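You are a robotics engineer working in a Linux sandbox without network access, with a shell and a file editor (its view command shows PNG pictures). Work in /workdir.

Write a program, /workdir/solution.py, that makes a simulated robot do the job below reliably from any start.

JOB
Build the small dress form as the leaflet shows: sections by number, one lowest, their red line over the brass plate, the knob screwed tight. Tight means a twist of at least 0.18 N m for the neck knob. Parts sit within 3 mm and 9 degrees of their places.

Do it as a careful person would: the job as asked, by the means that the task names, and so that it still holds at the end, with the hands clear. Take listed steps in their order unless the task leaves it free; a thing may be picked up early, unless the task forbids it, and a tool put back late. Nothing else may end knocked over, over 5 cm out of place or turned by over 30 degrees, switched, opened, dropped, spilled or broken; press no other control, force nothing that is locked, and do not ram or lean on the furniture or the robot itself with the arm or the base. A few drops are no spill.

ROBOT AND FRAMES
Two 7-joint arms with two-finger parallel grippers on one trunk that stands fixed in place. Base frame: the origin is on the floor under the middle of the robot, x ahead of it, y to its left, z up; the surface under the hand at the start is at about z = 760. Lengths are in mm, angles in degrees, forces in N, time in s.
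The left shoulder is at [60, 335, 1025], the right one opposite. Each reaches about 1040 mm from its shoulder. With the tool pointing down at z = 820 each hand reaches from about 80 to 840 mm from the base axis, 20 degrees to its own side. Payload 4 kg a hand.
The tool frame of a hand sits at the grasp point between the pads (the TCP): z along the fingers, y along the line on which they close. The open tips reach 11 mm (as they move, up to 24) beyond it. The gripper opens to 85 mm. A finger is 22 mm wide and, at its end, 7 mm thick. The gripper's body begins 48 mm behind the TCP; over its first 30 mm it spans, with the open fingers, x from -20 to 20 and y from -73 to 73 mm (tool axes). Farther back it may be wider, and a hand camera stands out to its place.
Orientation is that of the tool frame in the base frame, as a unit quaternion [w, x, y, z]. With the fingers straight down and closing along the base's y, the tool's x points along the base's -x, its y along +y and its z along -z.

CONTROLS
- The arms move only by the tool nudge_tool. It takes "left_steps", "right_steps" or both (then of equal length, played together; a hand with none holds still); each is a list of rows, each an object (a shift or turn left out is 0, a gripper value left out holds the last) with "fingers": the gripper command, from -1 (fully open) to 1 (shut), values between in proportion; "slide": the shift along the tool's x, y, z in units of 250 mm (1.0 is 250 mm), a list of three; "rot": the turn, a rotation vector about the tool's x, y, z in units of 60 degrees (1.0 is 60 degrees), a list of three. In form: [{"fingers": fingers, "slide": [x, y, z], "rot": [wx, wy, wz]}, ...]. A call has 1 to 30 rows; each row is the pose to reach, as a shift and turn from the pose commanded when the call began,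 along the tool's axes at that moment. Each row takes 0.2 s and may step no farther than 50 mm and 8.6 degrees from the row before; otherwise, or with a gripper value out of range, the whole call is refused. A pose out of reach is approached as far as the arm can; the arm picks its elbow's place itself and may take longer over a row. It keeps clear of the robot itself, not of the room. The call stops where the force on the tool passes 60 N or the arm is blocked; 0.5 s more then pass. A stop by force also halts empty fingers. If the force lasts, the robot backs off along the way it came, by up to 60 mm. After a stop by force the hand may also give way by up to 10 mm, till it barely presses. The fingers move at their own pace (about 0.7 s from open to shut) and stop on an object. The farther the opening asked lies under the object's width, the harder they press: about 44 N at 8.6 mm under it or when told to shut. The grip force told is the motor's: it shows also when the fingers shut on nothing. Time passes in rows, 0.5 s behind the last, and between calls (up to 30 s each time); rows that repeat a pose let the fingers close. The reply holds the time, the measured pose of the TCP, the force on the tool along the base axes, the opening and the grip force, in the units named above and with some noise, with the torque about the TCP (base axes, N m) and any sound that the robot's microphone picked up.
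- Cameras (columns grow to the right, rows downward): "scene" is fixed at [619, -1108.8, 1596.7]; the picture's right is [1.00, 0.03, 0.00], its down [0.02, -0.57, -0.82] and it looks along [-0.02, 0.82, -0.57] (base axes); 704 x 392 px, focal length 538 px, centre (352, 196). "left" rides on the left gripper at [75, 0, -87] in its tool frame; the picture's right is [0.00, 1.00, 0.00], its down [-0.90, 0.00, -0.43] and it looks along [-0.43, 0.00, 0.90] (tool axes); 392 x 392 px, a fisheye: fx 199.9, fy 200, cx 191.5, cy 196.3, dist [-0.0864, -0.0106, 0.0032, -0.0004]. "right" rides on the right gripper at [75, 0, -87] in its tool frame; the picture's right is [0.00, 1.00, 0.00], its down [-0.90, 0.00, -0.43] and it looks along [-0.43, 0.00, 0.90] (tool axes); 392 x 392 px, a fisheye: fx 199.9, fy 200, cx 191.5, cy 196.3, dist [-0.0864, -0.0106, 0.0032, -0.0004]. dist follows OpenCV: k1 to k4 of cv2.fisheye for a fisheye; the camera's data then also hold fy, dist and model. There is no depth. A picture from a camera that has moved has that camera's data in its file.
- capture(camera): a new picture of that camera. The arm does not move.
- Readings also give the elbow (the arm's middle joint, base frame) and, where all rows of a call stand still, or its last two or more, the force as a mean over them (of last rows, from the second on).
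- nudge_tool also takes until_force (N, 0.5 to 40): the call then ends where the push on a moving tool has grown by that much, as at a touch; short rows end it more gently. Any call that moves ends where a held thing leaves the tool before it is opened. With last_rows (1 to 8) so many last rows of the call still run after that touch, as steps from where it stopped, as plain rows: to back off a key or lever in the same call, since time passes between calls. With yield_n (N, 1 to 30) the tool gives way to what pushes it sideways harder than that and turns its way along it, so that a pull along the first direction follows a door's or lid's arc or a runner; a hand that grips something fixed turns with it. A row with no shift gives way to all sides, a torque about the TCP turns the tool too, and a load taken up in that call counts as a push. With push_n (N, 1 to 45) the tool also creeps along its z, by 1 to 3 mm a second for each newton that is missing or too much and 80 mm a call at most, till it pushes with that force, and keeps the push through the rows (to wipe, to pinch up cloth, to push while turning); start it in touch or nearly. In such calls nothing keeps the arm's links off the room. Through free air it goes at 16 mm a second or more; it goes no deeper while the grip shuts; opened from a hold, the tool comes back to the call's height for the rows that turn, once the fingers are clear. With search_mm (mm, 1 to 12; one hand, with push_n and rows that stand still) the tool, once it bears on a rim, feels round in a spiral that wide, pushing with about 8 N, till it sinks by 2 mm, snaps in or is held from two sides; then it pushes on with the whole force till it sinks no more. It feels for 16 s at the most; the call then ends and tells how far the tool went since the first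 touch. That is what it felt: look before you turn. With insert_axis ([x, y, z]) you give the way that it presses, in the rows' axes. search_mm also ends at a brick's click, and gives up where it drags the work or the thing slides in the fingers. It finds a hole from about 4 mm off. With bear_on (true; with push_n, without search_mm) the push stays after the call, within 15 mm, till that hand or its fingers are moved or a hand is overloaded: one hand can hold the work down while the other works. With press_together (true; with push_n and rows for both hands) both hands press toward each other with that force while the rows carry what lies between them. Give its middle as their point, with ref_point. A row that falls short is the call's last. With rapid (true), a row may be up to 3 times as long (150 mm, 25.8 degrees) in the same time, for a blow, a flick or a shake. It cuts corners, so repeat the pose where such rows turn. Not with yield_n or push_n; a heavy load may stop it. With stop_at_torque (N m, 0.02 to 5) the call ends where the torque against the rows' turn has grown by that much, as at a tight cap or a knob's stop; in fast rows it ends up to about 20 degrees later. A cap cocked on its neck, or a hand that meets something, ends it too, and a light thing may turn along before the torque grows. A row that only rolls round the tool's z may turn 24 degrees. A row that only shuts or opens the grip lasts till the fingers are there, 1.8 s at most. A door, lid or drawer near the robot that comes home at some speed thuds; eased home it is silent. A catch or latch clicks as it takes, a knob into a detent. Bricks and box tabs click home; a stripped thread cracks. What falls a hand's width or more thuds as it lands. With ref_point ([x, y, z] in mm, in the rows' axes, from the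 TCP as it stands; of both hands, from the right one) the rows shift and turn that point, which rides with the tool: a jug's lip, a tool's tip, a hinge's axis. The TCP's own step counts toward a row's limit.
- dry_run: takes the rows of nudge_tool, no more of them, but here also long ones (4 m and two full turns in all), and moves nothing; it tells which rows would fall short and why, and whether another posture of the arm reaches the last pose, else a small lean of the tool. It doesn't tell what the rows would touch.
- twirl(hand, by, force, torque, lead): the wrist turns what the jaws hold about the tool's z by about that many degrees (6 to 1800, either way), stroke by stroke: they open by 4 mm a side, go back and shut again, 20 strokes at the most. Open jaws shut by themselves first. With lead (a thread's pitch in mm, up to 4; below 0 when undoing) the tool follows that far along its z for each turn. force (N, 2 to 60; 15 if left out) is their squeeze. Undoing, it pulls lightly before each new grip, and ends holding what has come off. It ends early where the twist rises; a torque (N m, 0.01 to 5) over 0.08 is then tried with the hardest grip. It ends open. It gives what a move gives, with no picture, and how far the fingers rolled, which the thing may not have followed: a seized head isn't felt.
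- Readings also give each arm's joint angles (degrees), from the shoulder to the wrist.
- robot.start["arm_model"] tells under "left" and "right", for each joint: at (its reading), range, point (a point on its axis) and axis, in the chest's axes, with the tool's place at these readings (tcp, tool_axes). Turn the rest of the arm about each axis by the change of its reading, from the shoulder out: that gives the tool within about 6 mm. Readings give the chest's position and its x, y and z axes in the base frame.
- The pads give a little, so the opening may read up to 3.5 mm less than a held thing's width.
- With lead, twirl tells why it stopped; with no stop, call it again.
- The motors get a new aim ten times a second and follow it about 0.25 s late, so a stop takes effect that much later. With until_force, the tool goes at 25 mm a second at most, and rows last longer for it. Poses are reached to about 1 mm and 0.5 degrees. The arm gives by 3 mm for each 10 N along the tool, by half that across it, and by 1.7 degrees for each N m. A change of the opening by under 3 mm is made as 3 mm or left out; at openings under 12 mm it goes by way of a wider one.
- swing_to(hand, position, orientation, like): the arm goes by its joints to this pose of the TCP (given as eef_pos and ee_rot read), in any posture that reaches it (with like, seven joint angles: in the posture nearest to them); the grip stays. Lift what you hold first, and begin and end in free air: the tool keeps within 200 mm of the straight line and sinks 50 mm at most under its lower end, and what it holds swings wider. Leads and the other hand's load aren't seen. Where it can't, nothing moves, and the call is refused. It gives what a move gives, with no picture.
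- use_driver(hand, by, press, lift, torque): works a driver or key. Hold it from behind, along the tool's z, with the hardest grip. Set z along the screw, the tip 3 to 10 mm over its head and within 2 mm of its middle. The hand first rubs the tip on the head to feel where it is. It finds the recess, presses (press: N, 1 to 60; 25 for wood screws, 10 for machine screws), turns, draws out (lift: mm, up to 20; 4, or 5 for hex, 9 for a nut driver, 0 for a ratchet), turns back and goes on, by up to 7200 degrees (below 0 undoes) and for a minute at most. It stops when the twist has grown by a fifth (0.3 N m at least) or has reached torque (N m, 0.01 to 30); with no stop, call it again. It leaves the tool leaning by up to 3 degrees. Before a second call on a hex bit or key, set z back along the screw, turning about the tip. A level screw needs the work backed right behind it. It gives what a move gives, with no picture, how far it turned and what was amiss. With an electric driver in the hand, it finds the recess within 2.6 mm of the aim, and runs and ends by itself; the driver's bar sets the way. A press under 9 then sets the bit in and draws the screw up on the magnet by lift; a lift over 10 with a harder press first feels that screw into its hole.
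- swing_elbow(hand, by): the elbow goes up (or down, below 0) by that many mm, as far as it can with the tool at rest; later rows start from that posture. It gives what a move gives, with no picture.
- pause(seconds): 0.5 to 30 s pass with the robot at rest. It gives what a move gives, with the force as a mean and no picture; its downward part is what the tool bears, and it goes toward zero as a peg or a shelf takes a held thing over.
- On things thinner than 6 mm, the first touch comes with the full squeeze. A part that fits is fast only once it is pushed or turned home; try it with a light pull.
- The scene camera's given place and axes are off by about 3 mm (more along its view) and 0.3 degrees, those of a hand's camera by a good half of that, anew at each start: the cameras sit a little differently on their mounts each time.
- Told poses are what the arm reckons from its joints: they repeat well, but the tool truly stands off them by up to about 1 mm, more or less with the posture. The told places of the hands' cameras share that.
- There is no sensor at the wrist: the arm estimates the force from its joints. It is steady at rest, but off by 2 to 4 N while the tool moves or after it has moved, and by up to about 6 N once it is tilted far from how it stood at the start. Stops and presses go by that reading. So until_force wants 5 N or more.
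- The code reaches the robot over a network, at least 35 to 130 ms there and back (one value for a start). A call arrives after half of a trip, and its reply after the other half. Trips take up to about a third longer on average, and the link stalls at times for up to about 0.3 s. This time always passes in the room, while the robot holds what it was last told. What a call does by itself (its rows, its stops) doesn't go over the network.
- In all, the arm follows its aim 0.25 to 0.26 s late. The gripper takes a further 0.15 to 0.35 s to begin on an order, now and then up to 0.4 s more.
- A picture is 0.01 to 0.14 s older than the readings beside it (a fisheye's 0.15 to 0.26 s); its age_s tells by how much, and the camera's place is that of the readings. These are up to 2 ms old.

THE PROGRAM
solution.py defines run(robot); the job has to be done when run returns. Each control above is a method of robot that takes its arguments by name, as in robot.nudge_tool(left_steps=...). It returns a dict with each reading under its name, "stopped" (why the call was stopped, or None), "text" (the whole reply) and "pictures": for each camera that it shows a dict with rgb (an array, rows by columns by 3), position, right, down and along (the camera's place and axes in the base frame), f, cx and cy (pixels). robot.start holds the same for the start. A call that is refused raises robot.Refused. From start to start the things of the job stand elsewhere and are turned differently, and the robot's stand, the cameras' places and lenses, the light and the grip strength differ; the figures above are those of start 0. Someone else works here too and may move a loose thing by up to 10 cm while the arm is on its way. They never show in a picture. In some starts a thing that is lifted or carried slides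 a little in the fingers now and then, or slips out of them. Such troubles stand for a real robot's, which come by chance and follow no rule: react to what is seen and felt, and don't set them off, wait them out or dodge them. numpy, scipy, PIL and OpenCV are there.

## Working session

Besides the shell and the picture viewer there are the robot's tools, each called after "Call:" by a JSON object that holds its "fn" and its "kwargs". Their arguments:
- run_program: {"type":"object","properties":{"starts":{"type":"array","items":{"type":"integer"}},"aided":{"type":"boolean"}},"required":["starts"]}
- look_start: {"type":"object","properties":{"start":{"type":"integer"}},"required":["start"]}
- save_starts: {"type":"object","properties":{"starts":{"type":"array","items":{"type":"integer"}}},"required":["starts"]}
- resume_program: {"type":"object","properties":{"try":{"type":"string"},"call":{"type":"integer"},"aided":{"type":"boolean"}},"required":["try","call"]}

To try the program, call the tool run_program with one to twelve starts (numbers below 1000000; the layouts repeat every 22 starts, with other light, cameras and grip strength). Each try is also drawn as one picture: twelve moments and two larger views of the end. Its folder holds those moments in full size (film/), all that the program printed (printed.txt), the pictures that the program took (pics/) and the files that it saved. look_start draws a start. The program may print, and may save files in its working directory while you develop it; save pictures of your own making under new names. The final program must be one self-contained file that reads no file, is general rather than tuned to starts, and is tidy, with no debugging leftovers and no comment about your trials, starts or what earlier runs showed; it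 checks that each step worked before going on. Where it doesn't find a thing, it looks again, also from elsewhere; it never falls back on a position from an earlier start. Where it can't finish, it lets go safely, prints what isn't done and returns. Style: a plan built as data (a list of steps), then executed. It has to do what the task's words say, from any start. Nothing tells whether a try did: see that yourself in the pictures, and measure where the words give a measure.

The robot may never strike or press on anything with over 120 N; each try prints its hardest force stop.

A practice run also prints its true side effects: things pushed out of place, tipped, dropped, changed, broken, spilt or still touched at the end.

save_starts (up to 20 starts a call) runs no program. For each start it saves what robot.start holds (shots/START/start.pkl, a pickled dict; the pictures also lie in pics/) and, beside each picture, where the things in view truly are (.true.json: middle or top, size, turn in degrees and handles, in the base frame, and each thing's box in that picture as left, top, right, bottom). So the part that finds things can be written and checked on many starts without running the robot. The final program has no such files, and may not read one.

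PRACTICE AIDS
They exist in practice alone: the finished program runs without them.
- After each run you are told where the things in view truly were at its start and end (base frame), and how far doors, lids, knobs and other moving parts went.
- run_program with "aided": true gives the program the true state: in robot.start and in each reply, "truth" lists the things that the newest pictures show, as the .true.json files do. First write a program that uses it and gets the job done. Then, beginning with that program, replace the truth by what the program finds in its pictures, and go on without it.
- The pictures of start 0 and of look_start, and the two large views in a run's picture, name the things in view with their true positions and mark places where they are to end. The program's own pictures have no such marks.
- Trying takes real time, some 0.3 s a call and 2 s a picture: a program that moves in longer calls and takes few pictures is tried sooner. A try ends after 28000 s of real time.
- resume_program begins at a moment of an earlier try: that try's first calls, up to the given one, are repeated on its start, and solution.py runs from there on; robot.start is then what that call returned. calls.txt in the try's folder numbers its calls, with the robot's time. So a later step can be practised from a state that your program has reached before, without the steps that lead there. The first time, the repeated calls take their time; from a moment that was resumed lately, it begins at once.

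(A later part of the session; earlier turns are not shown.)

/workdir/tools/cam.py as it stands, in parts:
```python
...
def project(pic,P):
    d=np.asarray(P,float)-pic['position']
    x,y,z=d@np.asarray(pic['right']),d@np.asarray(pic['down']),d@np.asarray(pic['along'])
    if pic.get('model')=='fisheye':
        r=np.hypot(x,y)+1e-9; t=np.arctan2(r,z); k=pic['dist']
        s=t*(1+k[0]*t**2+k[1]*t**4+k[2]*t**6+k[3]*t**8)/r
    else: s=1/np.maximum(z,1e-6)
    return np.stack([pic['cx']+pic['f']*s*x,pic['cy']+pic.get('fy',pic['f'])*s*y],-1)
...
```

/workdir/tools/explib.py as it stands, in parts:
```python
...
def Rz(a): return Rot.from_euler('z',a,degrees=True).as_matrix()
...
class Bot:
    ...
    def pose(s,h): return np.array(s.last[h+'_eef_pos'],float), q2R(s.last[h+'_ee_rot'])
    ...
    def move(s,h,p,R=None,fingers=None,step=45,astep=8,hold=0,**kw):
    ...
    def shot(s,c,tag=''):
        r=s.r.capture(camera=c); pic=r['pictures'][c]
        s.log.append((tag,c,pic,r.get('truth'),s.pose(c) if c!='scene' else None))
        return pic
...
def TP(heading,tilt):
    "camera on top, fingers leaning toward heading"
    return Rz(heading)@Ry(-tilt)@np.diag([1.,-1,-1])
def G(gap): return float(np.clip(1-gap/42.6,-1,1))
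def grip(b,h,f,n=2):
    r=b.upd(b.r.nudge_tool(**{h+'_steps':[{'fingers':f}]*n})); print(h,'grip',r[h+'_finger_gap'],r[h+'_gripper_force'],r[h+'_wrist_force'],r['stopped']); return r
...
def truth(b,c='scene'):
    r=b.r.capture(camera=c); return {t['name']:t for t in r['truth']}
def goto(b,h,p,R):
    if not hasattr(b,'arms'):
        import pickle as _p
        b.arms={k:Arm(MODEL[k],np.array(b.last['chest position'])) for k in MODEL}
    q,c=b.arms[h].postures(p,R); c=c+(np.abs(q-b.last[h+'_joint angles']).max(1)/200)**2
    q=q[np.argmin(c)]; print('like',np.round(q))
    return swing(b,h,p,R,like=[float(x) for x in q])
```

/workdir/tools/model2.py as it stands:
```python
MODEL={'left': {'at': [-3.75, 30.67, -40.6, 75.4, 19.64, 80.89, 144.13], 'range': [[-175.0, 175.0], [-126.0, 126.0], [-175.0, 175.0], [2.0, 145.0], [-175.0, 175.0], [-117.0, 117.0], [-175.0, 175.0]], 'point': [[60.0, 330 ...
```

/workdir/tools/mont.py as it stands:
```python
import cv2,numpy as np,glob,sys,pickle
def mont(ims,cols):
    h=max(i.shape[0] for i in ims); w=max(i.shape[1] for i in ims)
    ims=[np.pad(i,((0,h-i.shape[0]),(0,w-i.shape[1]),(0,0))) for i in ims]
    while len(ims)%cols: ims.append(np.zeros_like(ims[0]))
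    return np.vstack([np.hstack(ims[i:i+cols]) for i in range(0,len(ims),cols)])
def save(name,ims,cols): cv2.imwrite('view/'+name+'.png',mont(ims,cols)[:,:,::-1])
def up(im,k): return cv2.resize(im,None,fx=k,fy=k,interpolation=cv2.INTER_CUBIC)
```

Call:
{"fn": "resume_program", "kwargs": {"try": "009_start2", "call": 32, "aided": true}}

```text
start 2: the program ran to its end; ended at 97 s after 38 calls; force stops 0; side effects: none; picture: runs/010_start2/film.png
truly, at the start (base frame, mm): form foot middle [582.0, -27.0, 777.0], turned 146.0 degrees; form pole middle [734.0, -259.0, 770.0], turned 166.0 degrees; hem spacer middle [730.0, 4.0, 770.0], turned -13.0 degrees; hem section middle [326.0, 209.0, 772.0], turned -26.0 degrees; hip section middle [526.0, -196.0, 772.0], turned 32.0 degrees; belly section middle [588.0, 140.0, 771.0], turned -41.0 degrees; waist section middle [650.0, -294.0, 771.0], turned 163.0 degrees; rib section middle [353.0, 50.0, 771.0], turned 59.0 degrees; bust section middle [527.0, 231.0, 773.0], turned -45.0 degrees; shoulder section middle [437.0, 114.0, 773.0], turned -33.0 degrees; form neck middle [437.0, -112.0, 770.0], turned -91.0 degrees; neck knob middle [674.0, -129.0, 775.0], turned 27.0 degrees; leaflet middle [773.0, 260.0, 893.0], turned -63.0 degrees
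truly, at the end (base frame, mm): form foot middle [572.0, -24.0, 777.0], turned 145.0 degrees; form pole middle [573.0, -25.0, 892.0], turned 145.0 degrees; hem spacer middle [730.0, 4.0, 770.0], turned -13.0 degrees; hem section middle [326.0, 209.0, 772.0], turned -26.0 degrees; hip section middle [526.0, -196.0, 772.0], turned 32.0 degrees; belly section middle [588.0, 140.0, 771.0], turned -41.0 degrees; waist section middle [650.0, -294.0, 771.0], turned 163.0 degrees; rib section middle [353.0, 50.0, 771.0], turned 59.0 degrees; bust section middle [527.0, 231.0, 773.0], turned -45.0 degrees; shoulder section middle [437.0, 114.0, 773.0], turned -33.0 degrees; form neck middle [437.0, -112.0, 770.0], turned -91.0 degrees; neck knob middle [674.0, -129.0, 775.0], turned 27.0 degrees; leaflet middle [773.0, 260.0, 893.0], turned -63.0 degrees
.0] gap 49.6 J [58.5, 38.1, 2.7, 76.8, 55.5, 76.4, -111.0] []
right to [ 563.   -17.7 1015. ] err [ 0.  -0.5  0.1] 0.13 stop None F [-0.8, -2.7, 0.3] gap 49.6 J [58.9, 39.9, 3.3, 79.6, 56.3, 73.8, -115.0] []
right to [ 588.4  -35.5 1055. ] err [ 0.5  0.4 -0.2] 0.13 stop None F [-1.6, -1.6, -0.1] gap 49.6 J [55.8, 37.5, 3.6, 76.1, 55.8, 74.4, -108.2] []
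right to [ 608.9  -49.8 1045. ] err [-1.1 -0.2  0.5] 0.11 stop None F [0.1, -3.1, -1.5] gap 49.6 J [53.6, 38.1, 4.2, 77.0, 56.5, 71.4, -108.0] []
right to [ 522.9   10.4 1075. ] err [0.6 0.2 0.2] 0.42 stop None F [0.1, -3.2, -0.3] gap 0.0 J [63.4, 36.8, 2.5, 73.0, 53.2, 83.0, -109.4] []
right to [ 535.1    1.8 1000. ] err [ 0.9 -0.3  0.2] 0.33 stop None F [-0.8, -2.6, -0.5] gap 0.0 J [61.9, 41.5, 2.1, 80.0, 56.2, 75.9, -118.7] []
right to [ 547.4   -6.8 1000. ] err [-0.5 -0.2 -1. ] 0.33 stop None F [-1.0, -2.9, -0.9] gap 0.0 J [60.4, 41.4, 2.3, 79.8, 56.0, 74.9, -117.6] []
{'name': 'form pole', 'centre': [572.0, -25.0, 892.0], 'size': [30.0, 30.0, 246.0], 'yaw': 145.0, 'tilt': 0, 'foot_top_z': [769.0, 1015.0]}
right to [ 550.7   -9.1 1000. ] err [-0.  -0.1  1. ] 0.2 stop None F [-1.3, -1.8, -0.5] gap 0.0 J [60.0, 41.2, 2.4, 79.9, 56.2, 74.6, -117.3] []
{'name': 'form pole', 'centre': [574.0, -26.0, 892.0], 'size': [30.0, 30.0, 246.0], 'yaw': 145.0, 'tilt': 1, 'foot_top_z': [769.0, 1016.0]}
right to [ 554.   -11.4 1000. ] err [-0.2 -0.3 -0.3] 0.59 stop None F [-1.1, -1.4, -0.7] gap 0.0 J [59.6, 40.8, 2.5, 80.8, 56.6, 73.3, -117.6] []
{'name': 'form pole', 'centre': [575.0, -27.0, 892.0], 'size': [30.0, 30.0, 246.0], 'yaw': 145.0, 'tilt': 2, 'foot_top_z': [769.0, 1016.0]}
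right to [ 557.3  -13.7 1000. ] err [-0.4  1.3  0.1] 0.56 stop None F [-3.2, -1.0, 1.0] gap 0.0 J [59.6, 41.5, 2.8, 79.8, 56.6, 74.1, -117.0] []
{'name': 'form pole', 'centre': [577.0, -28.0, 893.0], 'size': [30.0, 30.0, 246.0], 'yaw': 145.0, 'tilt': 3, 'foot_top_z': [769.0, 1017.0]}
right to [ 560.5  -16.  1000. ] err [-0.4 -0.   0. ] 0.24 stop None F [-2.9, 0.3, 0.0] gap 0.0 J [59.1, 41.1, 2.9, 80.5, 56.8, 73.2, -117.3] []
{'name': 'form pole', 'centre': [579.0, -30.0, 894.0], 'size': [30.0, 30.0, 246.0], 'yaw': 145.0, 'tilt': 4, 'foot_top_z': [770.0, 1018.0]}
right to [ 531.     4.7 1000. ] err [ 0.7 -0.3  0.5] 0.52 stop None F [-1.0, -1.4, 0.0] gap 0.0 J [62.2, 41.1, 2.1, 80.0, 55.4, 75.8, -118.2] []
{'name': 'form pole', 'centre': [573.0, -25.0, 892.0], 'size': [30.0, 30.0, 246.0], 'yaw': 145.0, 'tilt': 0, 'foot_top_z': [769.0, 1015.0]}
```

```bash
cd /workdir; cat $(ls -d runs/* | tail -1)/printed.txt | grep -v -E "^(chest|left_|right_e|right_j|right_g)" | cut -c1-320 | head -24
```

```text
['stopped', 'text', 'clock', 'left_eef_pos', 'left_ee_rot', 'left_wrist_force', 'left_ft_torque', 'left_finger_gap', 'left_gripper_force', 'left_joint angles', 'left_elbow', 'right_eef_pos', 'right_ee_rot', 'right_wrist_force', 'right_ft_torque', 'right_finger_gap', 'right_gripper_force', 'right_joint angles', 'right_e
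right to [561.4 -36.  885.7] err [-0.2  0.2  4. ] 0.22 stop None F [2.1, -1.9, 5.7] gap 10.0 J [-44.0, 121.6, -82.1, 121.8, 15.5, -23.0, 108.1] []
{'name': 'form pole', 'centre': [572.0, -25.0, 892.0], 'size': [30.0, 30.0, 246.0], 'yaw': 145.0, 'tilt': 0, 'foot_top_z': [769.0, 1015.0]}
right to [561.4 -36.  895.7] err [ 0.9  0.7 -4.7] 0.57 stop None F [0.7, -1.8, -4.1] gap 10.0 J [-43.7, 120.8, -82.2, 122.0, 14.9, -23.7, 107.7] []
{'name': 'form pole', 'centre': [572.0, -24.0, 894.0], 'size': [30.0, 30.0, 246.0], 'yaw': 145.0, 'tilt': 0, 'foot_top_z': [770.0, 1017.0]}
right to [561.4 -36.  885.7] err [0.2 0.3 4. ] 0.11 stop stopped in row 6 (right hand): the force on the tool changed by as much as was asked; the commanded pose now lies on the row's line, as far along as the tool got F [0.3, -1.8, -1.3] gap 10.0 J [-43.9, 121.3, -82.0, 121.9, 15.8, -23.3, 107.9] []
{'name': 'form pole', 'centre': [571.0, -25.0, 892.0], 'size': [30.0, 30.0, 246.0], 'yaw': 145.0, 'tilt': 0, 'foot_top_z': [769.0, 1015.0]}
right grip 49.6 0.0 [-0.2, -1.8, -1.3] None
{'name': 'form pole', 'centre': [572.0, -25.0, 892.0], 'size': [30.0, 30.0, 246.0], 'yaw': 145.0, 'tilt': 0, 'foot_top_z': [769.0, 1015.0]}
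right to [535.7 -72.8 897. ] err [ 0.1  0.2 -0.3] 0.12 stop None F [1.3, -1.7, -0.1] gap 49.6 J [-51.5, 119.7, -78.6, 127.2, 15.7, -21.9, 107.2] []
right to [ 535.7  -72.8 1087. ] err [-0.8 -0.6  0.9] 0.27 stop None F [-0.1, -1.4, -2.1] gap 49.6 J [-45.5, 89.1, -97.4, 132.9, -7.3, -32.8, 94.1] []
like [  62.   37.   -0.   73.   55.   84. -111.]
right swing [62.8, 37.0, 1.3, 72.8, 54.0, 83.8, -109.9] 74.3
right to [ 522.9   10.4 1075. ] err [ 0.  -0.  -1.1] 0.2 stop None F [-1.5, -3.1, 1.0] gap 49.6 J [62.8, 37.1, 1.3, 73.0, 54.1, 83.7, -110.1] []
right to [ 522.9   10.4 1025. ] err [-0.5 -0.   0.4] 0.33 stop None F [0.0, -3.0, -0.4] gap 49.6 J [63.4, 39.8, 1.9, 77.9, 55.0, 79.2, -116.6] []
right to [ 563.   -17.7 1045. ] err [ 0.6 -0.   0. ] 0.22 stop None F [-1.3, -2.7, 0.0] gap 49.6 J [58.5, 38.1, 2.7, 76.8, 55.5, 76.4, -111.0] []
right to [ 563.   -17.7 1015. ] err [ 0.  -0.5  0.1] 0.13 stop None F [-0.8, -2.7, 0.3] gap 49.6 J [58.9, 39.9, 3.3, 79.6, 56.3, 73.8, -115.0] []
right to [ 588.4  -35.5 1055. ] err [ 0.5  0.4 -0.2] 0.13 stop None F [-1.6, -1.6, -0.1] gap 49.6 J [55.8, 37.5, 3.6, 76.1, 55.8, 74.4, -108.2] []
right to [ 608.9  -49.8 1045. ] err [-1.1 -0.2  0.5] 0.11 stop None F [0.1, -3.1, -1.5] gap 49.6 J [53.6, 38.1, 4.2, 77.0, 56.5, 71.4, -108.0] []
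right to [ 522.9   10.4 1075. ] err [0.6 0.2 0.2] 0.42 stop None F [0.1, -3.2, -0.3] gap 0.0 J [63.4, 36.8, 2.5, 73.0, 53.2, 83.0, -109.4] []
right to [ 535.1    1.8 1000. ] err [ 0.9 -0.3  0.2] 0.33 stop None F [-0.8, -2.6, -0.5] gap 0.0 J [61.9, 41.5, 2.1, 80.0, 56.2, 75.9, -118.7] []
right to [ 547.4   -6.8 1000. ] err [-0.5 -0.2 -1. ] 0.33 stop None F [-1.0, -2.9, -0.9] gap 0.0 J [60.4, 41.4, 2.3, 79.8, 56.0, 74.9, -117.6] []
{'name': 'form pole', 'centre': [572.0, -25.0, 892.0], 'size': [30.0, 30.0, 246.0], 'yaw': 145.0, 'tilt': 0, 'foot_top_z': [769.0, 1015.0]}
right to [ 550.7   -9.1 1000. ] err [-0.  -0.1  1. ] 0.2 stop None F [-1.3, -1.8, -0.5] gap 0.0 J [60.0, 41.2, 2.4, 79.9, 56.2, 74.6, -117.3] []
```

```bash
cd /workdir; python3 -c "
import sys; sys.path.insert(0,'tools')
from mont import *; from cam import *
L=pickle.load(open('runs/010_start2/shots.pkl','rb'))
ims=[up(l[2]['rgb'],1.6) for l in L]
ims2=[]
for l in L:
    u,v=project(l[2],[572,-25,1015]).astype(int); ims2.append(up(l[2]['rgb'][v-25:v+65,u-45:u+45],3.48))
save('a',ims+[mont(ims2[:4],2),mont(ims2[4:],2)],3)
"
```

```text
(no output)
```

View /workdir/view/a.png

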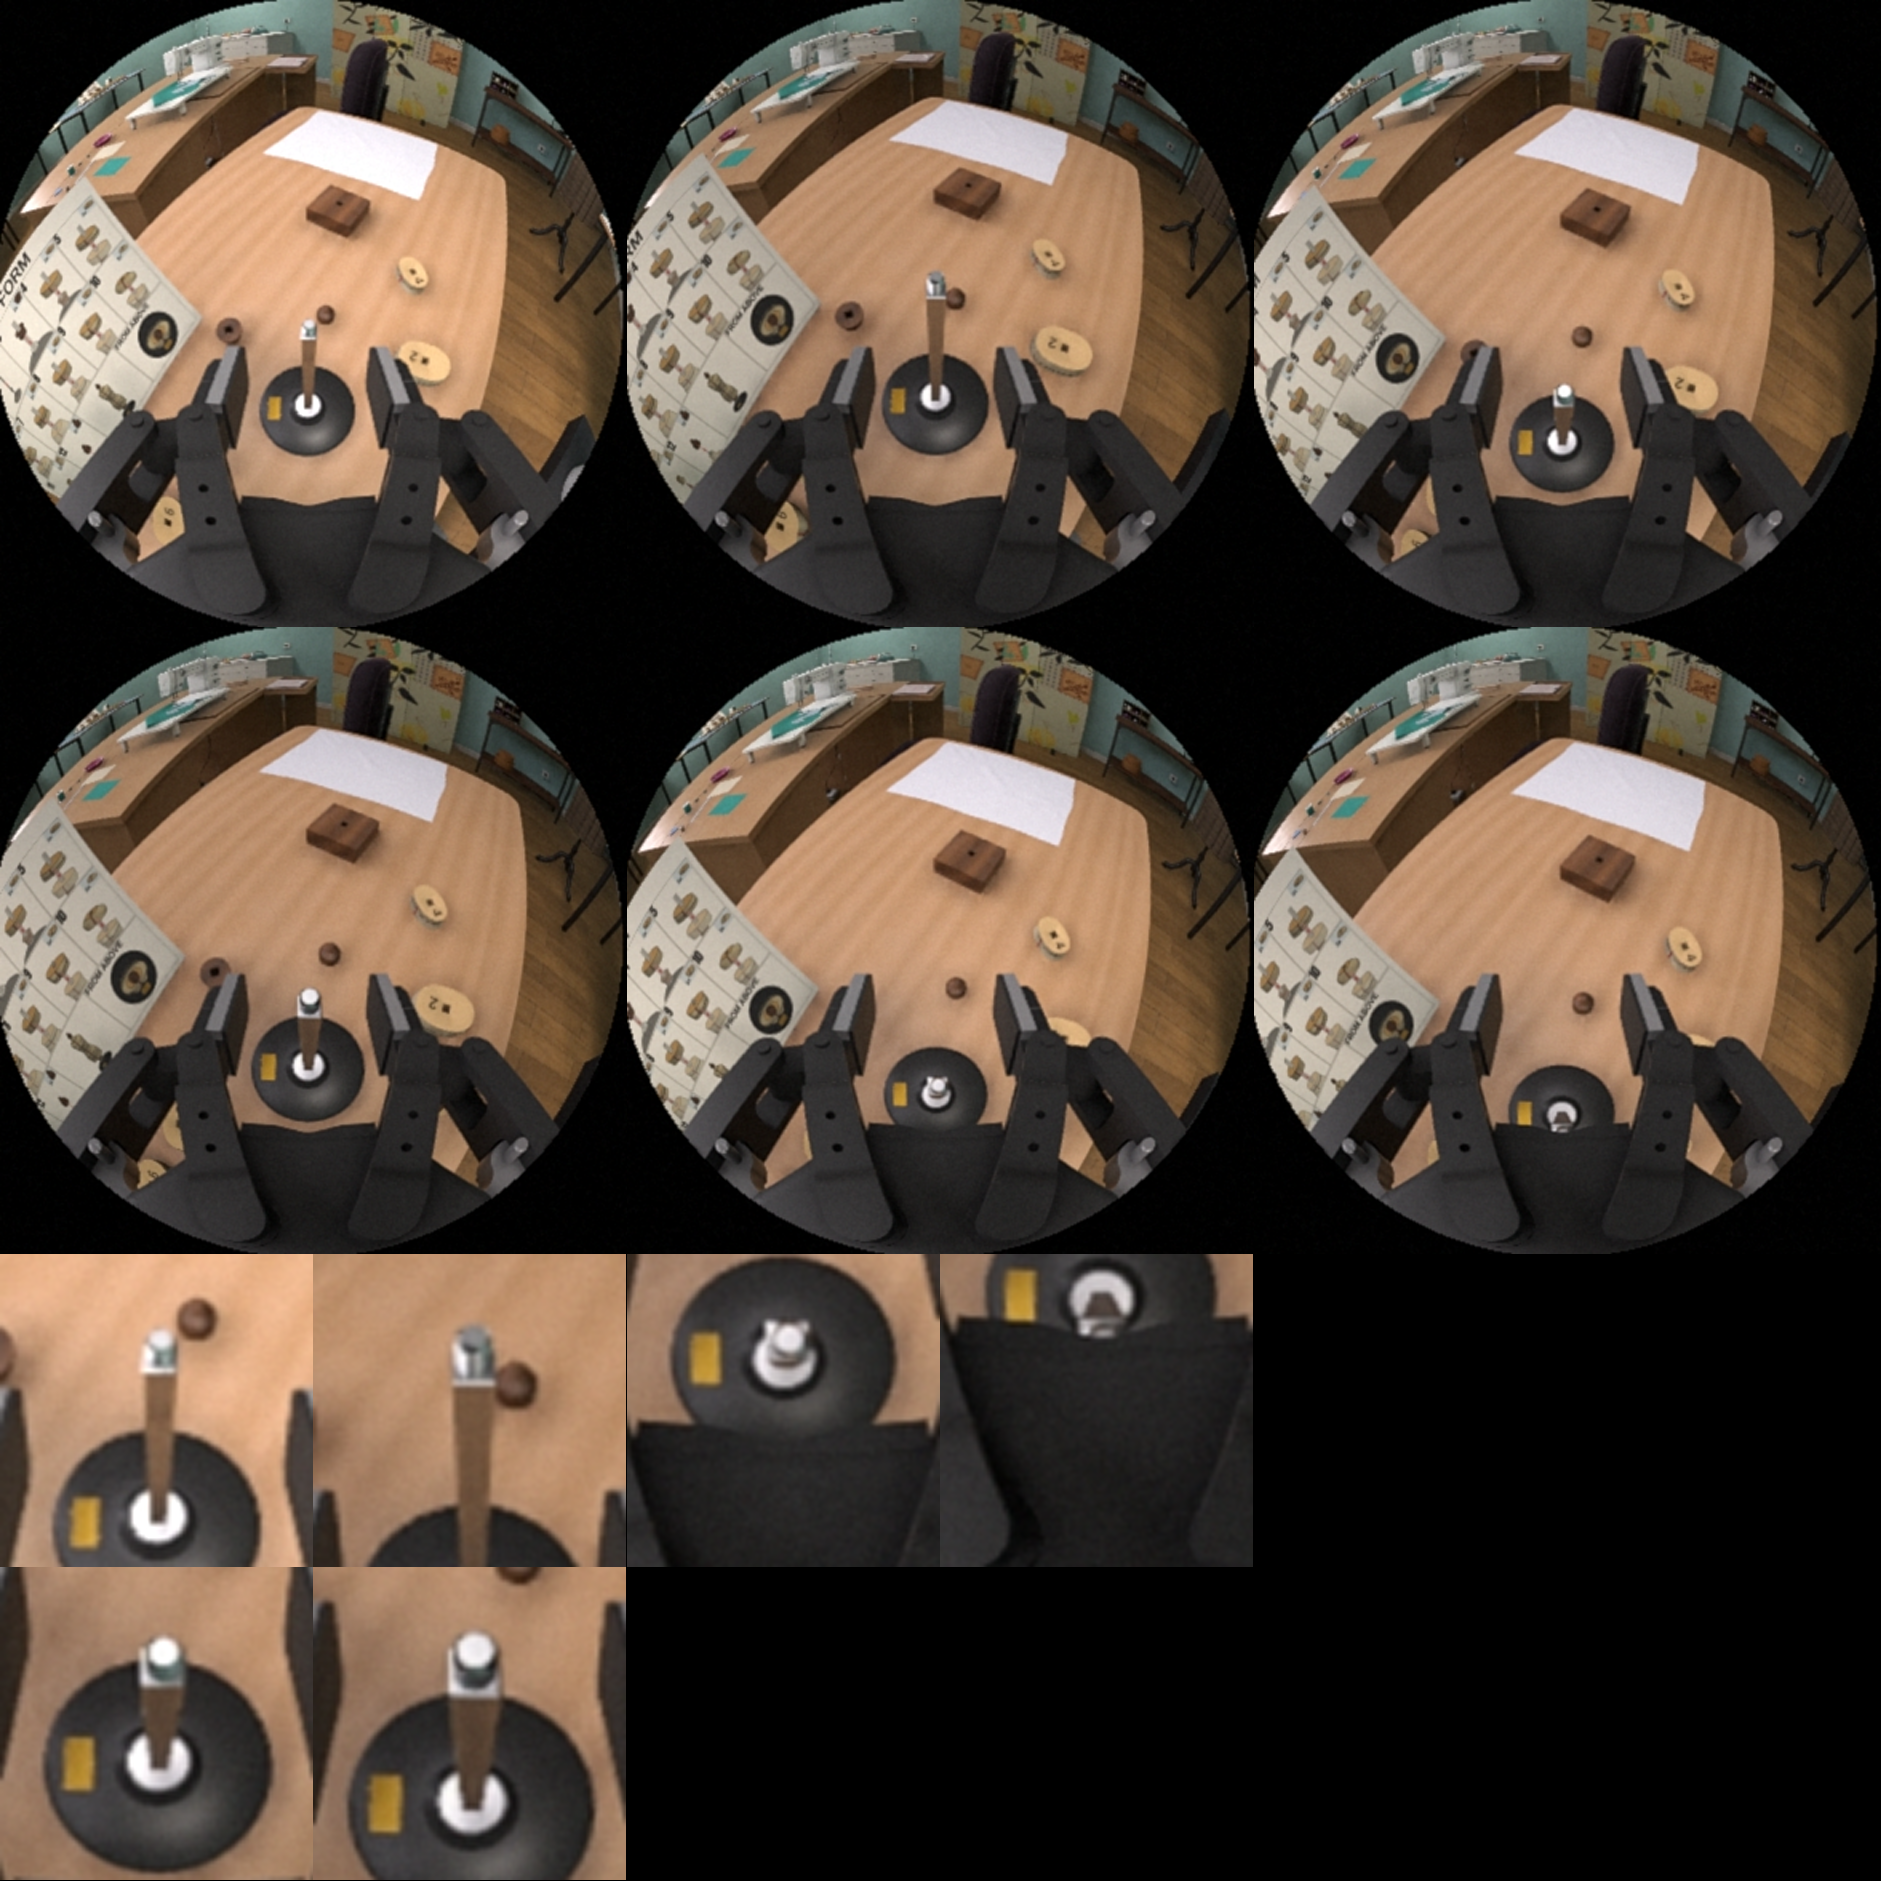

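```bash
cd /workdir; cat > tools/e8.py <<'E'
def run(robot):
    b=Bot(robot); h='right'
    T=truth(b); P=np.array([573,-25.,1015])
    p,R=b.pose(h); b.move(h,p+[0,0,70],R,fingers=G(74))
    S=np.array(T['hip section']['centre'],float); y=T['hip section']['yaw']; R=TP(y,55); d=Rz(y)[:,0]
    g=S-d*11.3; g[2]=782
    goto(b,h,g+[0,0,280],R)
    b.move(h,g+[0,0,60],R); b.shot(h,'pre'); b.move(h,g,R,step=15,hold=1); b.shot(h,'at'); grip(b,h,1); b.shot(h,'grip')
    b.move(h,g+[0,0,40],R,step=15); b.shot(h,'held'); b.move(h,g+[0,0,290],R)
    R=TP(-35,55); d=Rz(-35)[:,0]; n=Rz(-35)[:,1]
    goto(b,h,P-d*60+[0,0,60],R); b.shot(h,'near')
    for e in [(0,0),(1,0),(2,0),(3,0),(4,0),(-2,0),(-3,0),(0,2),(0,3),(0,-2),(0,-3)]:
        t=P-d*(11.3-e[0])+n*e[1]+[0,0,22]
        b.move(h,t+[0,0,6],R,hold=1); b.move(h,t+[0,0,4],R,hold=1); b.shot(h,'over%s'%(e,))
        r=b.move(h,t+[0,0,-35],R,step=3,until_force=6); b.shot(h,'down'); print('OFFSET',e,'sank',t[2]-r['right_eef_pos'][2])
        b.move(h,t+[0,0,8],R,step=8)
    b.save()
E
cat tools/explib.py tools/kin.py tools/model2.py tools/e8.py > solution.py; tail -1 runs/010_start2/calls.txt
```

```text
70 97.1 s capture
```

Call:
{"fn": "resume_program", "kwargs": {"try": "010_start2", "call": 70, "aided": true}}

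```text
start 2: the program crashed; ended at 118 s after 13 calls; force stops 0; side effects: df hip is still touched; picture: runs/011_start2/film.png
truly, at the start (base frame, mm): form foot middle [582.0, -27.0, 777.0], turned 146.0 degrees; form pole middle [734.0, -259.0, 770.0], turned 166.0 degrees; hem spacer middle [730.0, 4.0, 770.0], turned -13.0 degrees; hem section middle [326.0, 209.0, 772.0], turned -26.0 degrees; hip section middle [526.0, -196.0, 772.0], turned 32.0 degrees; belly section middle [588.0, 140.0, 771.0], turned -41.0 degrees; waist section middle [650.0, -294.0, 771.0], turned 163.0 degrees; rib section middle [353.0, 50.0, 771.0], turned 59.0 degrees; bust section middle [527.0, 231.0, 773.0], turned -45.0 degrees; shoulder section middle [437.0, 114.0, 773.0], turned -33.0 degrees; form neck middle [437.0, -112.0, 770.0], turned -91.0 degrees; neck knob middle [674.0, -129.0, 775.0], turned 27.0 degrees; leaflet middle [773.0, 260.0, 893.0], turned -63.0 degrees
truly, at the end (base frame, mm): form foot middle [572.0, -24.0, 777.0], turned 145.0 degrees; form pole middle [572.0, -25.0, 892.0], turned 145.0 degrees; hem spacer middle [730.0, 4.0, 770.0], turned -13.0 degrees; hem section middle [326.0, 209.0, 772.0], turned -26.0 degrees; hip section middle [526.0, -195.0, 1063.0], turned 32.0 degrees; belly section middle [588.0, 140.0, 771.0], turned -41.0 degrees; waist section middle [650.0, -294.0, 771.0], turned 163.0 degrees; rib section middle [353.0, 50.0, 771.0], turned 59.0 degrees; bust section middle [527.0, 231.0, 773.0], turned -45.0 degrees; shoulder section middle [437.0, 114.0, 773.0], turned -33.0 degrees; form neck middle [437.0, -112.0, 770.0], turned -91.0 degrees; neck knob middle [674.0, -129.0, 775.0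], turned 27.0 degrees; leaflet middle [773.0, 260.0, 893.0], turned -63.0 degrees; pole block middle [838.0, -284.0, 777.0], turned -68.0 degrees
right to [ 532.2    3.9 1070.4] err [-0.2 -0.1  0.3] 0.26 stop None F [-0.4, -2.5, 0.1] gap 74.4 J [61.7, 36.9, 1.6, 73.7, 54.0, 82.2, -109.4] []
like [ -1.   1.  -0. 130.  88. -27. -67.]
right swing [6.5, 0.4, 8.4, 130.8, 87.6, -27.2, -66.2] 106.9
right to [ 516.4 -202.   842. ] err [-0.2  0.1  0.6] 0.29 stop None F [-1.1, -3.3, 0.0] gap 74.4 J [-10.9, 44.2, -12.2, 144.8, 26.0, -57.8, 13.8] []
right to [ 516.4 -202.   782. ] err [-0.7  0.4 -0.4] 0.35 stop None F [0.3, -2.4, -0.3] gap 74.4 J [-8.9, 57.7, -9.8, 143.6, 24.4, -68.9, 19.8] []
right grip 57.6 22.4 [0.0, -2.2, -0.4] None
right to [ 516.4 -202.   822. ] err [-0.  -0.3  0. ] 0.07 stop None F [0.3, -2.4, -1.0] gap 57.6 J [-10.3, 49.1, -11.3, 144.8, 25.2, -62.4, 16.3] []
right to [ 516.4 -202.  1072. ] err [-0.5 -0.6  0.6] 0.26 stop None F [0.2, -1.5, -1.6] gap 57.6 J [-52.2, 0.7, -50.1, 128.0, 93.5, -27.0, -72.3] []
like [  62.   37.    0.   73.   55.   84. -111.]
Traceback (most recent call last):
  File "solution.py", line 131, in run
    goto(b,h,P-d*60+[0,0,60],R); b.shot(h,'near')
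    ~~~~^^^^^^^^^^^^^^^^^^^^^^^
  File "solution.py", line 66, in goto
    return swing(b,h,p,R,like=[float(x) for x in q])
  File "solution.py", line 57, in swing
    r=b.upd(b.r.swing_to(hand=h,position=[float(x) for x in p],orientation=R2q(R),**k)); print(h,'swing',r[h+'_joint angles'],r['clock']); return r
            ~~~~~~~~~~~~^^^^^^^^^^^^^^^^^^^^^^^^^^^^^^^^^^^^^^^^^^^^^^^^^^^^^^^^^^^^^^
Refused: it found no way there; nothing moved
```

```bash
cd /workdir; cat $(ls -d runs/* | tail -1)/printed.txt | grep -E "^(OFFSET|right grip|like|right swing)" | cut -c1-320
```

```text
like [ -1.   1.  -0. 130.  88. -27. -67.]
right swing [6.5, 0.4, 8.4, 130.8, 87.6, -27.2, -66.2] 106.9
right grip 57.6 22.4 [0.0, -2.2, -0.4] None
like [  62.   37.    0.   73.   55.   84. -111.]
```

```bash
cd /workdir; cat > tools/emu.py <<'E'
import sys; sys.path.insert(0,'tools')
from kin import *; from explib import *; from model2 import MODEL
np.set_printoptions(precision=1,suppress=True)
def fkj(m,q):
    R=np.eye(3); t=np.array([0,0,1024.9]); P=[];A=[]
    for i in range(7):
        a=np.array(m['axis'][i]); p=np.array(m['point'][i])
        P.append(R@p+t); A.append(R@a)
        Ri=Rot.from_rotvec(a*(q[i]-m['at'][i]),degrees=True).as_matrix()
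        t=R@(p-Ri@p)+t; R=R@Ri
    p=R@np.array(m['tcp'])+t; P=np.array(P);A=np.array(A)
    return p,R@np.array(m['tool_axes']).T,np.vstack([np.cross(A,p-P).T/1000,A.T]),P
def follow(m,q,p1,R1,W=np.ones(7)):
    q=np.array(q,float); p0,R0,_,_=fkj(m,q); w=Rot.from_matrix(R0.T@R1).as_rotvec()
    for s in np.linspace(0,1,60):
        pt=p0+s*(np.array(p1)-p0); Rt=R0@Rot.from_rotvec(w*s).as_matrix()
        for k in range(2):
            p,R,J,_=fkj(m,q); e=np.r_[(pt-p)/1000,Rot.from_matrix(Rt@R.T).as_rotvec()]
            q+=np.degrees(W*(J.T@np.linalg.solve((J*W)@J.T+1e-5*np.eye(6),e)))
    return q
if __name__=='__main__':
  for h,q0,p,R,q1 in [('right',[12.2,38.6,-12.8,60.6,8.0,81.5,52.8],[562.8,-37.1,940],TP(55,93),[-41.5,114,-86.2,125,8.2,-28.1,107.2]),
   ('right',[30.1, 38.6, 24.3, 61.5, -14.7, 82.6, 67.0],[568.7,-18.1,940],TP(-34,87),[98.6, 92.4, 83.4, 86.0, 0.1, 46.1, -96.4]),
   ('right',[6.5, 0.4, 8.4, 130.8, 87.6, -27.2, -66.2],[516.4,-202,842],TP(32,55),[-10.9, 44.2, -12.2, 144.8, 26.0, -57.8, 13.8]),
   ('right',[-10.3, 49.1, -11.3, 144.8, 25.2, -62.4, 16.3],[516.4,-202,1072],TP(32,55),[-52.2, 0.7, -50.1, 128.0, 93.5, -27.0, -72.3]),
   ('left',[-20.8, -5.7, -18.6, 113.0, -23.2, 48.7, 43.9],[542,43,850],TP(-60,65),[9.2, 50.2, 2.7, 126.0, -125.6, 64.5, 175.5]),
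   ('right',[33.0, 50.9, 8.6, 67.1, -7,62,5],[507,-12,808],TP(75,0),None),
   ('right',[2.6, 16.3, -6.8, 127.0, 23.8, -19.0, -14.7],[848.7,-28.7,880],TP(15,65),[30.1, 58.5, 11.5, 80.6, -10.2, -22.8, -3.6])]:
    print(follow(MODEL[h],q0,p,R),q1)
E
python3 tools/emu.py
```

```text
[-41.5 115.  -87.2 125.2   5.9 -28.1 110. ] [-41.5, 114, -86.2, 125, 8.2, -28.1, 107.2]
[ 97.6 109.1 107.4  85.7 -36.1  54.3 -69.2] [98.6, 92.4, 83.4, 86.0, 0.1, 46.1, -96.4]
[  9.   43.9  14.6 145.7  36.2 -67.9  -3.8] [-10.9, 44.2, -12.2, 144.8, 26.0, -57.8, 13.8]
[-37.6   0.4 -35.6 128.2  93.4 -27.1 -72.5] [-52.2, 0.7, -50.1, 128.0, 93.5, -27.0, -72.3]
[  -4.5   51.9  -16.   125.5 -127.9   52.8  185.4] [9.2, 50.2, 2.7, 126.0, -125.6, 64.5, 175.5]
[33.4 46.5 -3.3 82.6  3.  51.  37.4] None
[ 30.3  58.5  12.1  80.6  -9.4 -22.6  -4.4] [30.1, 58.5, 11.5, 80.6, -10.2, -22.8, -3.6]
```

```bash
cd /workdir; tail -2 runs/011_start2/calls.txt; python3 - <<'E'
s=open('tools/e8.py').read()
a=s.index("    p,R=b.pose(h); b.move(h,p+[0,0,70]"); c=s.index("    R=TP(-35,55); d=")
s=s[:a]+"    b.move(h,[560,-130,1090],TP(10,15)); b.move(h,[540,-20,1090],TP(-35,20))\n"+s[c:]
s=s.replace("goto(b,h,P-d*60+[0,0,60],R)","b.move(h,P-d*60+[0,0,60],R)")
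open('tools/e8.py','w').write(s)
E
cat tools/explib.py tools/kin.py tools/model2.py tools/e8.py > solution.py
```

```text
81 114.9 s capture
82 117.6 s nudge_tool
```

Call:
{"fn": "resume_program", "kwargs": {"try": "011_start2", "call": 82, "aided": true}}

```text
start 2: the program ran to its end; ended at 175 s after 71 calls; force stops 0; side effects: none; picture: runs/012_start2/film.png
truly, at the start (base frame, mm): form foot middle [582.0, -27.0, 777.0], turned 146.0 degrees; form pole middle [734.0, -259.0, 770.0], turned 166.0 degrees; hem spacer middle [730.0, 4.0, 770.0], turned -13.0 degrees; hem section middle [326.0, 209.0, 772.0], turned -26.0 degrees; hip section middle [526.0, -196.0, 772.0], turned 32.0 degrees; belly section middle [588.0, 140.0, 771.0], turned -41.0 degrees; waist section middle [650.0, -294.0, 771.0], turned 163.0 degrees; rib section middle [353.0, 50.0, 771.0], turned 59.0 degrees; bust section middle [527.0, 231.0, 773.0], turned -45.0 degrees; shoulder section middle [437.0, 114.0, 773.0], turned -33.0 degrees; form neck middle [437.0, -112.0, 770.0], turned -91.0 degrees; neck knob middle [674.0, -129.0, 775.0], turned 27.0 degrees; leaflet middle [773.0, 260.0, 893.0], turned -63.0 degrees
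truly, at the end (base frame, mm): form foot middle [572.0, -24.0, 777.0], turned 145.0 degrees; form pole middle [572.0, -24.0, 892.0], turned 145.0 degrees; hem spacer middle [730.0, 4.0, 770.0], turned -13.0 degrees; hem section middle [326.0, 209.0, 772.0], turned -26.0 degrees; hip section middle [538.0, -189.0, 772.0], turned 31.0 degrees; belly section middle [588.0, 140.0, 771.0], turned -41.0 degrees; waist section middle [650.0, -294.0, 771.0], turned 163.0 degrees; rib section middle [353.0, 50.0, 771.0], turned 59.0 degrees; bust section middle [527.0, 231.0, 773.0], turned -45.0 degrees; shoulder section middle [437.0, 114.0, 773.0], turned -33.0 degrees; form neck middle [437.0, -112.0, 770.0], turned -91.0 degrees; neck knob middle [674.0, -129.0, 775.0], turned 27.0 degrees; leaflet middle [773.0, 260.0, 893.0], turned -63.0 degrees
T (0, 2) sank -0.900000000000091
right to [ 564.9  -16.9 1045. ] err [ 0.  -0.5  0.2] 0.35 stop None F [-0.3, -3.2, -0.2] gap 0.0 J [53.0, 38.7, -6.9, 76.0, 60.3, 80.4, -113.1] []
right to [ 565.5  -16.1 1043. ] err [-0.3 -0.1  0.1] 0.35 stop None F [-0.6, -4.0, 0.9] gap 0.0 J [53.4, 39.1, -6.6, 76.2, 60.7, 80.3, -113.9] []
right to [ 565.5  -16.1 1041. ] err [-0.3  0.1  0.1] 0.43 stop None F [0.8, -4.0, 0.6] gap 0.0 J [53.1, 38.9, -6.8, 76.6, 60.6, 79.7, -113.6] []
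right to [ 565.5  -16.1 1002. ] err [ 0.7  0.1 36.3] 0.24 stop stopped in row 4 (right hand): the force on the tool changed by as much as was asked; the commanded pose now lies on the row's line, as far along as the tool got F [0.2, -2.9, 1.4] gap 0.0 J [53.2, 39.1, -6.6, 76.9, 60.8, 79.3, -114.3] []
OFFSET (0, 3) sank -1.2999999999999545
right to [ 565.5  -16.1 1045. ] err [-0.9  0.3 -0.1] 0.28 stop None F [-0.3, -3.2, -1.3] gap 0.0 J [53.4, 38.9, -6.6, 75.9, 60.3, 80.4, -113.5] []
right to [ 562.6  -20.2 1043. ] err [ 0.1 -0.3  0.1] 0.4 stop None F [-0.4, -2.3, -0.2] gap 0.0 J [53.3, 38.4, -6.5, 77.5, 60.7, 79.8, -113.8] []
right to [ 562.6  -20.2 1041. ] err [0.2 0.1 0. ] 0.3 stop None F [0.2, -2.2, 0.8] gap 0.0 J [53.2, 38.3, -6.6, 77.9, 60.7, 79.3, -114.4] []
right to [ 562.6  -20.2 1002. ] err [ 0.5  0.1 36.1] 0.23 stop stopped in row 4 (right hand): the force on the tool changed by as much as was asked; the commanded pose now lies on the row's line, as far along as the tool got F [-0.9, -2.3, 0.1] gap 0.0 J [53.3, 38.5, -6.4, 77.9, 60.6, 79.1, -114.7] []
OFFSET (0, -2) sank -1.099999999999909
right to [ 562.6  -20.2 1045. ] err [-0.7 -0.8 -0.6] 0.56 stop None F [0.0, -1.9, -1.0] gap 0.0 J [53.1, 38.0, -6.6, 77.3, 60.0, 79.7, -113.4] []
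right to [ 562.  -21. 1043.] err [0.4 0.7 0.5] 0.32 stop None F [0.3, -1.0, -1.0] gap 0.0 J [53.5, 38.4, -6.3, 77.3, 60.4, 80.0, -113.7] []
right to [ 562.  -21. 1041.] err [ 0.1 -0.6  0.3] 0.23 stop None F [0.0, -1.9, -0.3] gap 0.0 J [53.3, 38.1, -6.3, 78.0, 60.4, 79.3, -114.5] []
right to [ 562.  -21. 1002.] err [ 0.7 -0.6 35.8] 0.22 stop stopped in row 4 (right hand): the force on the tool changed by as much as was asked; the commanded pose now lies on the row's line, as far along as the tool got F [0.2, -2.9, -0.8] gap 0.0 J [53.4, 38.4, -6.1, 78.3, 60.6, 78.9, -114.9] []
OFFSET (0, -3) sank -0.7999999999999545
right to [ 562.  -21. 1045.] err [-0.8  0.2  0.8] 0.19 stop None F [-0.5, -3.7, 0.2] gap 0.0 J [53.6, 38.1, -6.2, 77.4, 60.3, 79.9, -113.7] []
```

```bash
cd /workdir; cat $(ls -d runs/* | tail -1)/printed.txt | grep -E "^(OFFSET|right grip|like|right swing)" | cut -c1-320
```

```text
OFFSET (0, 0) sank -0.900000000000091
OFFSET (1, 0) sank 0.20000000000004547
OFFSET (2, 0) sank 0.5
OFFSET (3, 0) sank 6.400000000000091
OFFSET (4, 0) sank 7.7999999999999545
OFFSET (-2, 0) sank -1.2999999999999545
OFFSET (-3, 0) sank -1.2000000000000455
OFFSET (0, 2) sank -0.900000000000091
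OFFSET (0, 3) sank -1.2999999999999545
OFFSET (0, -2) sank -1.099999999999909
OFFSET (0, -3) sank -0.7999999999999545
```

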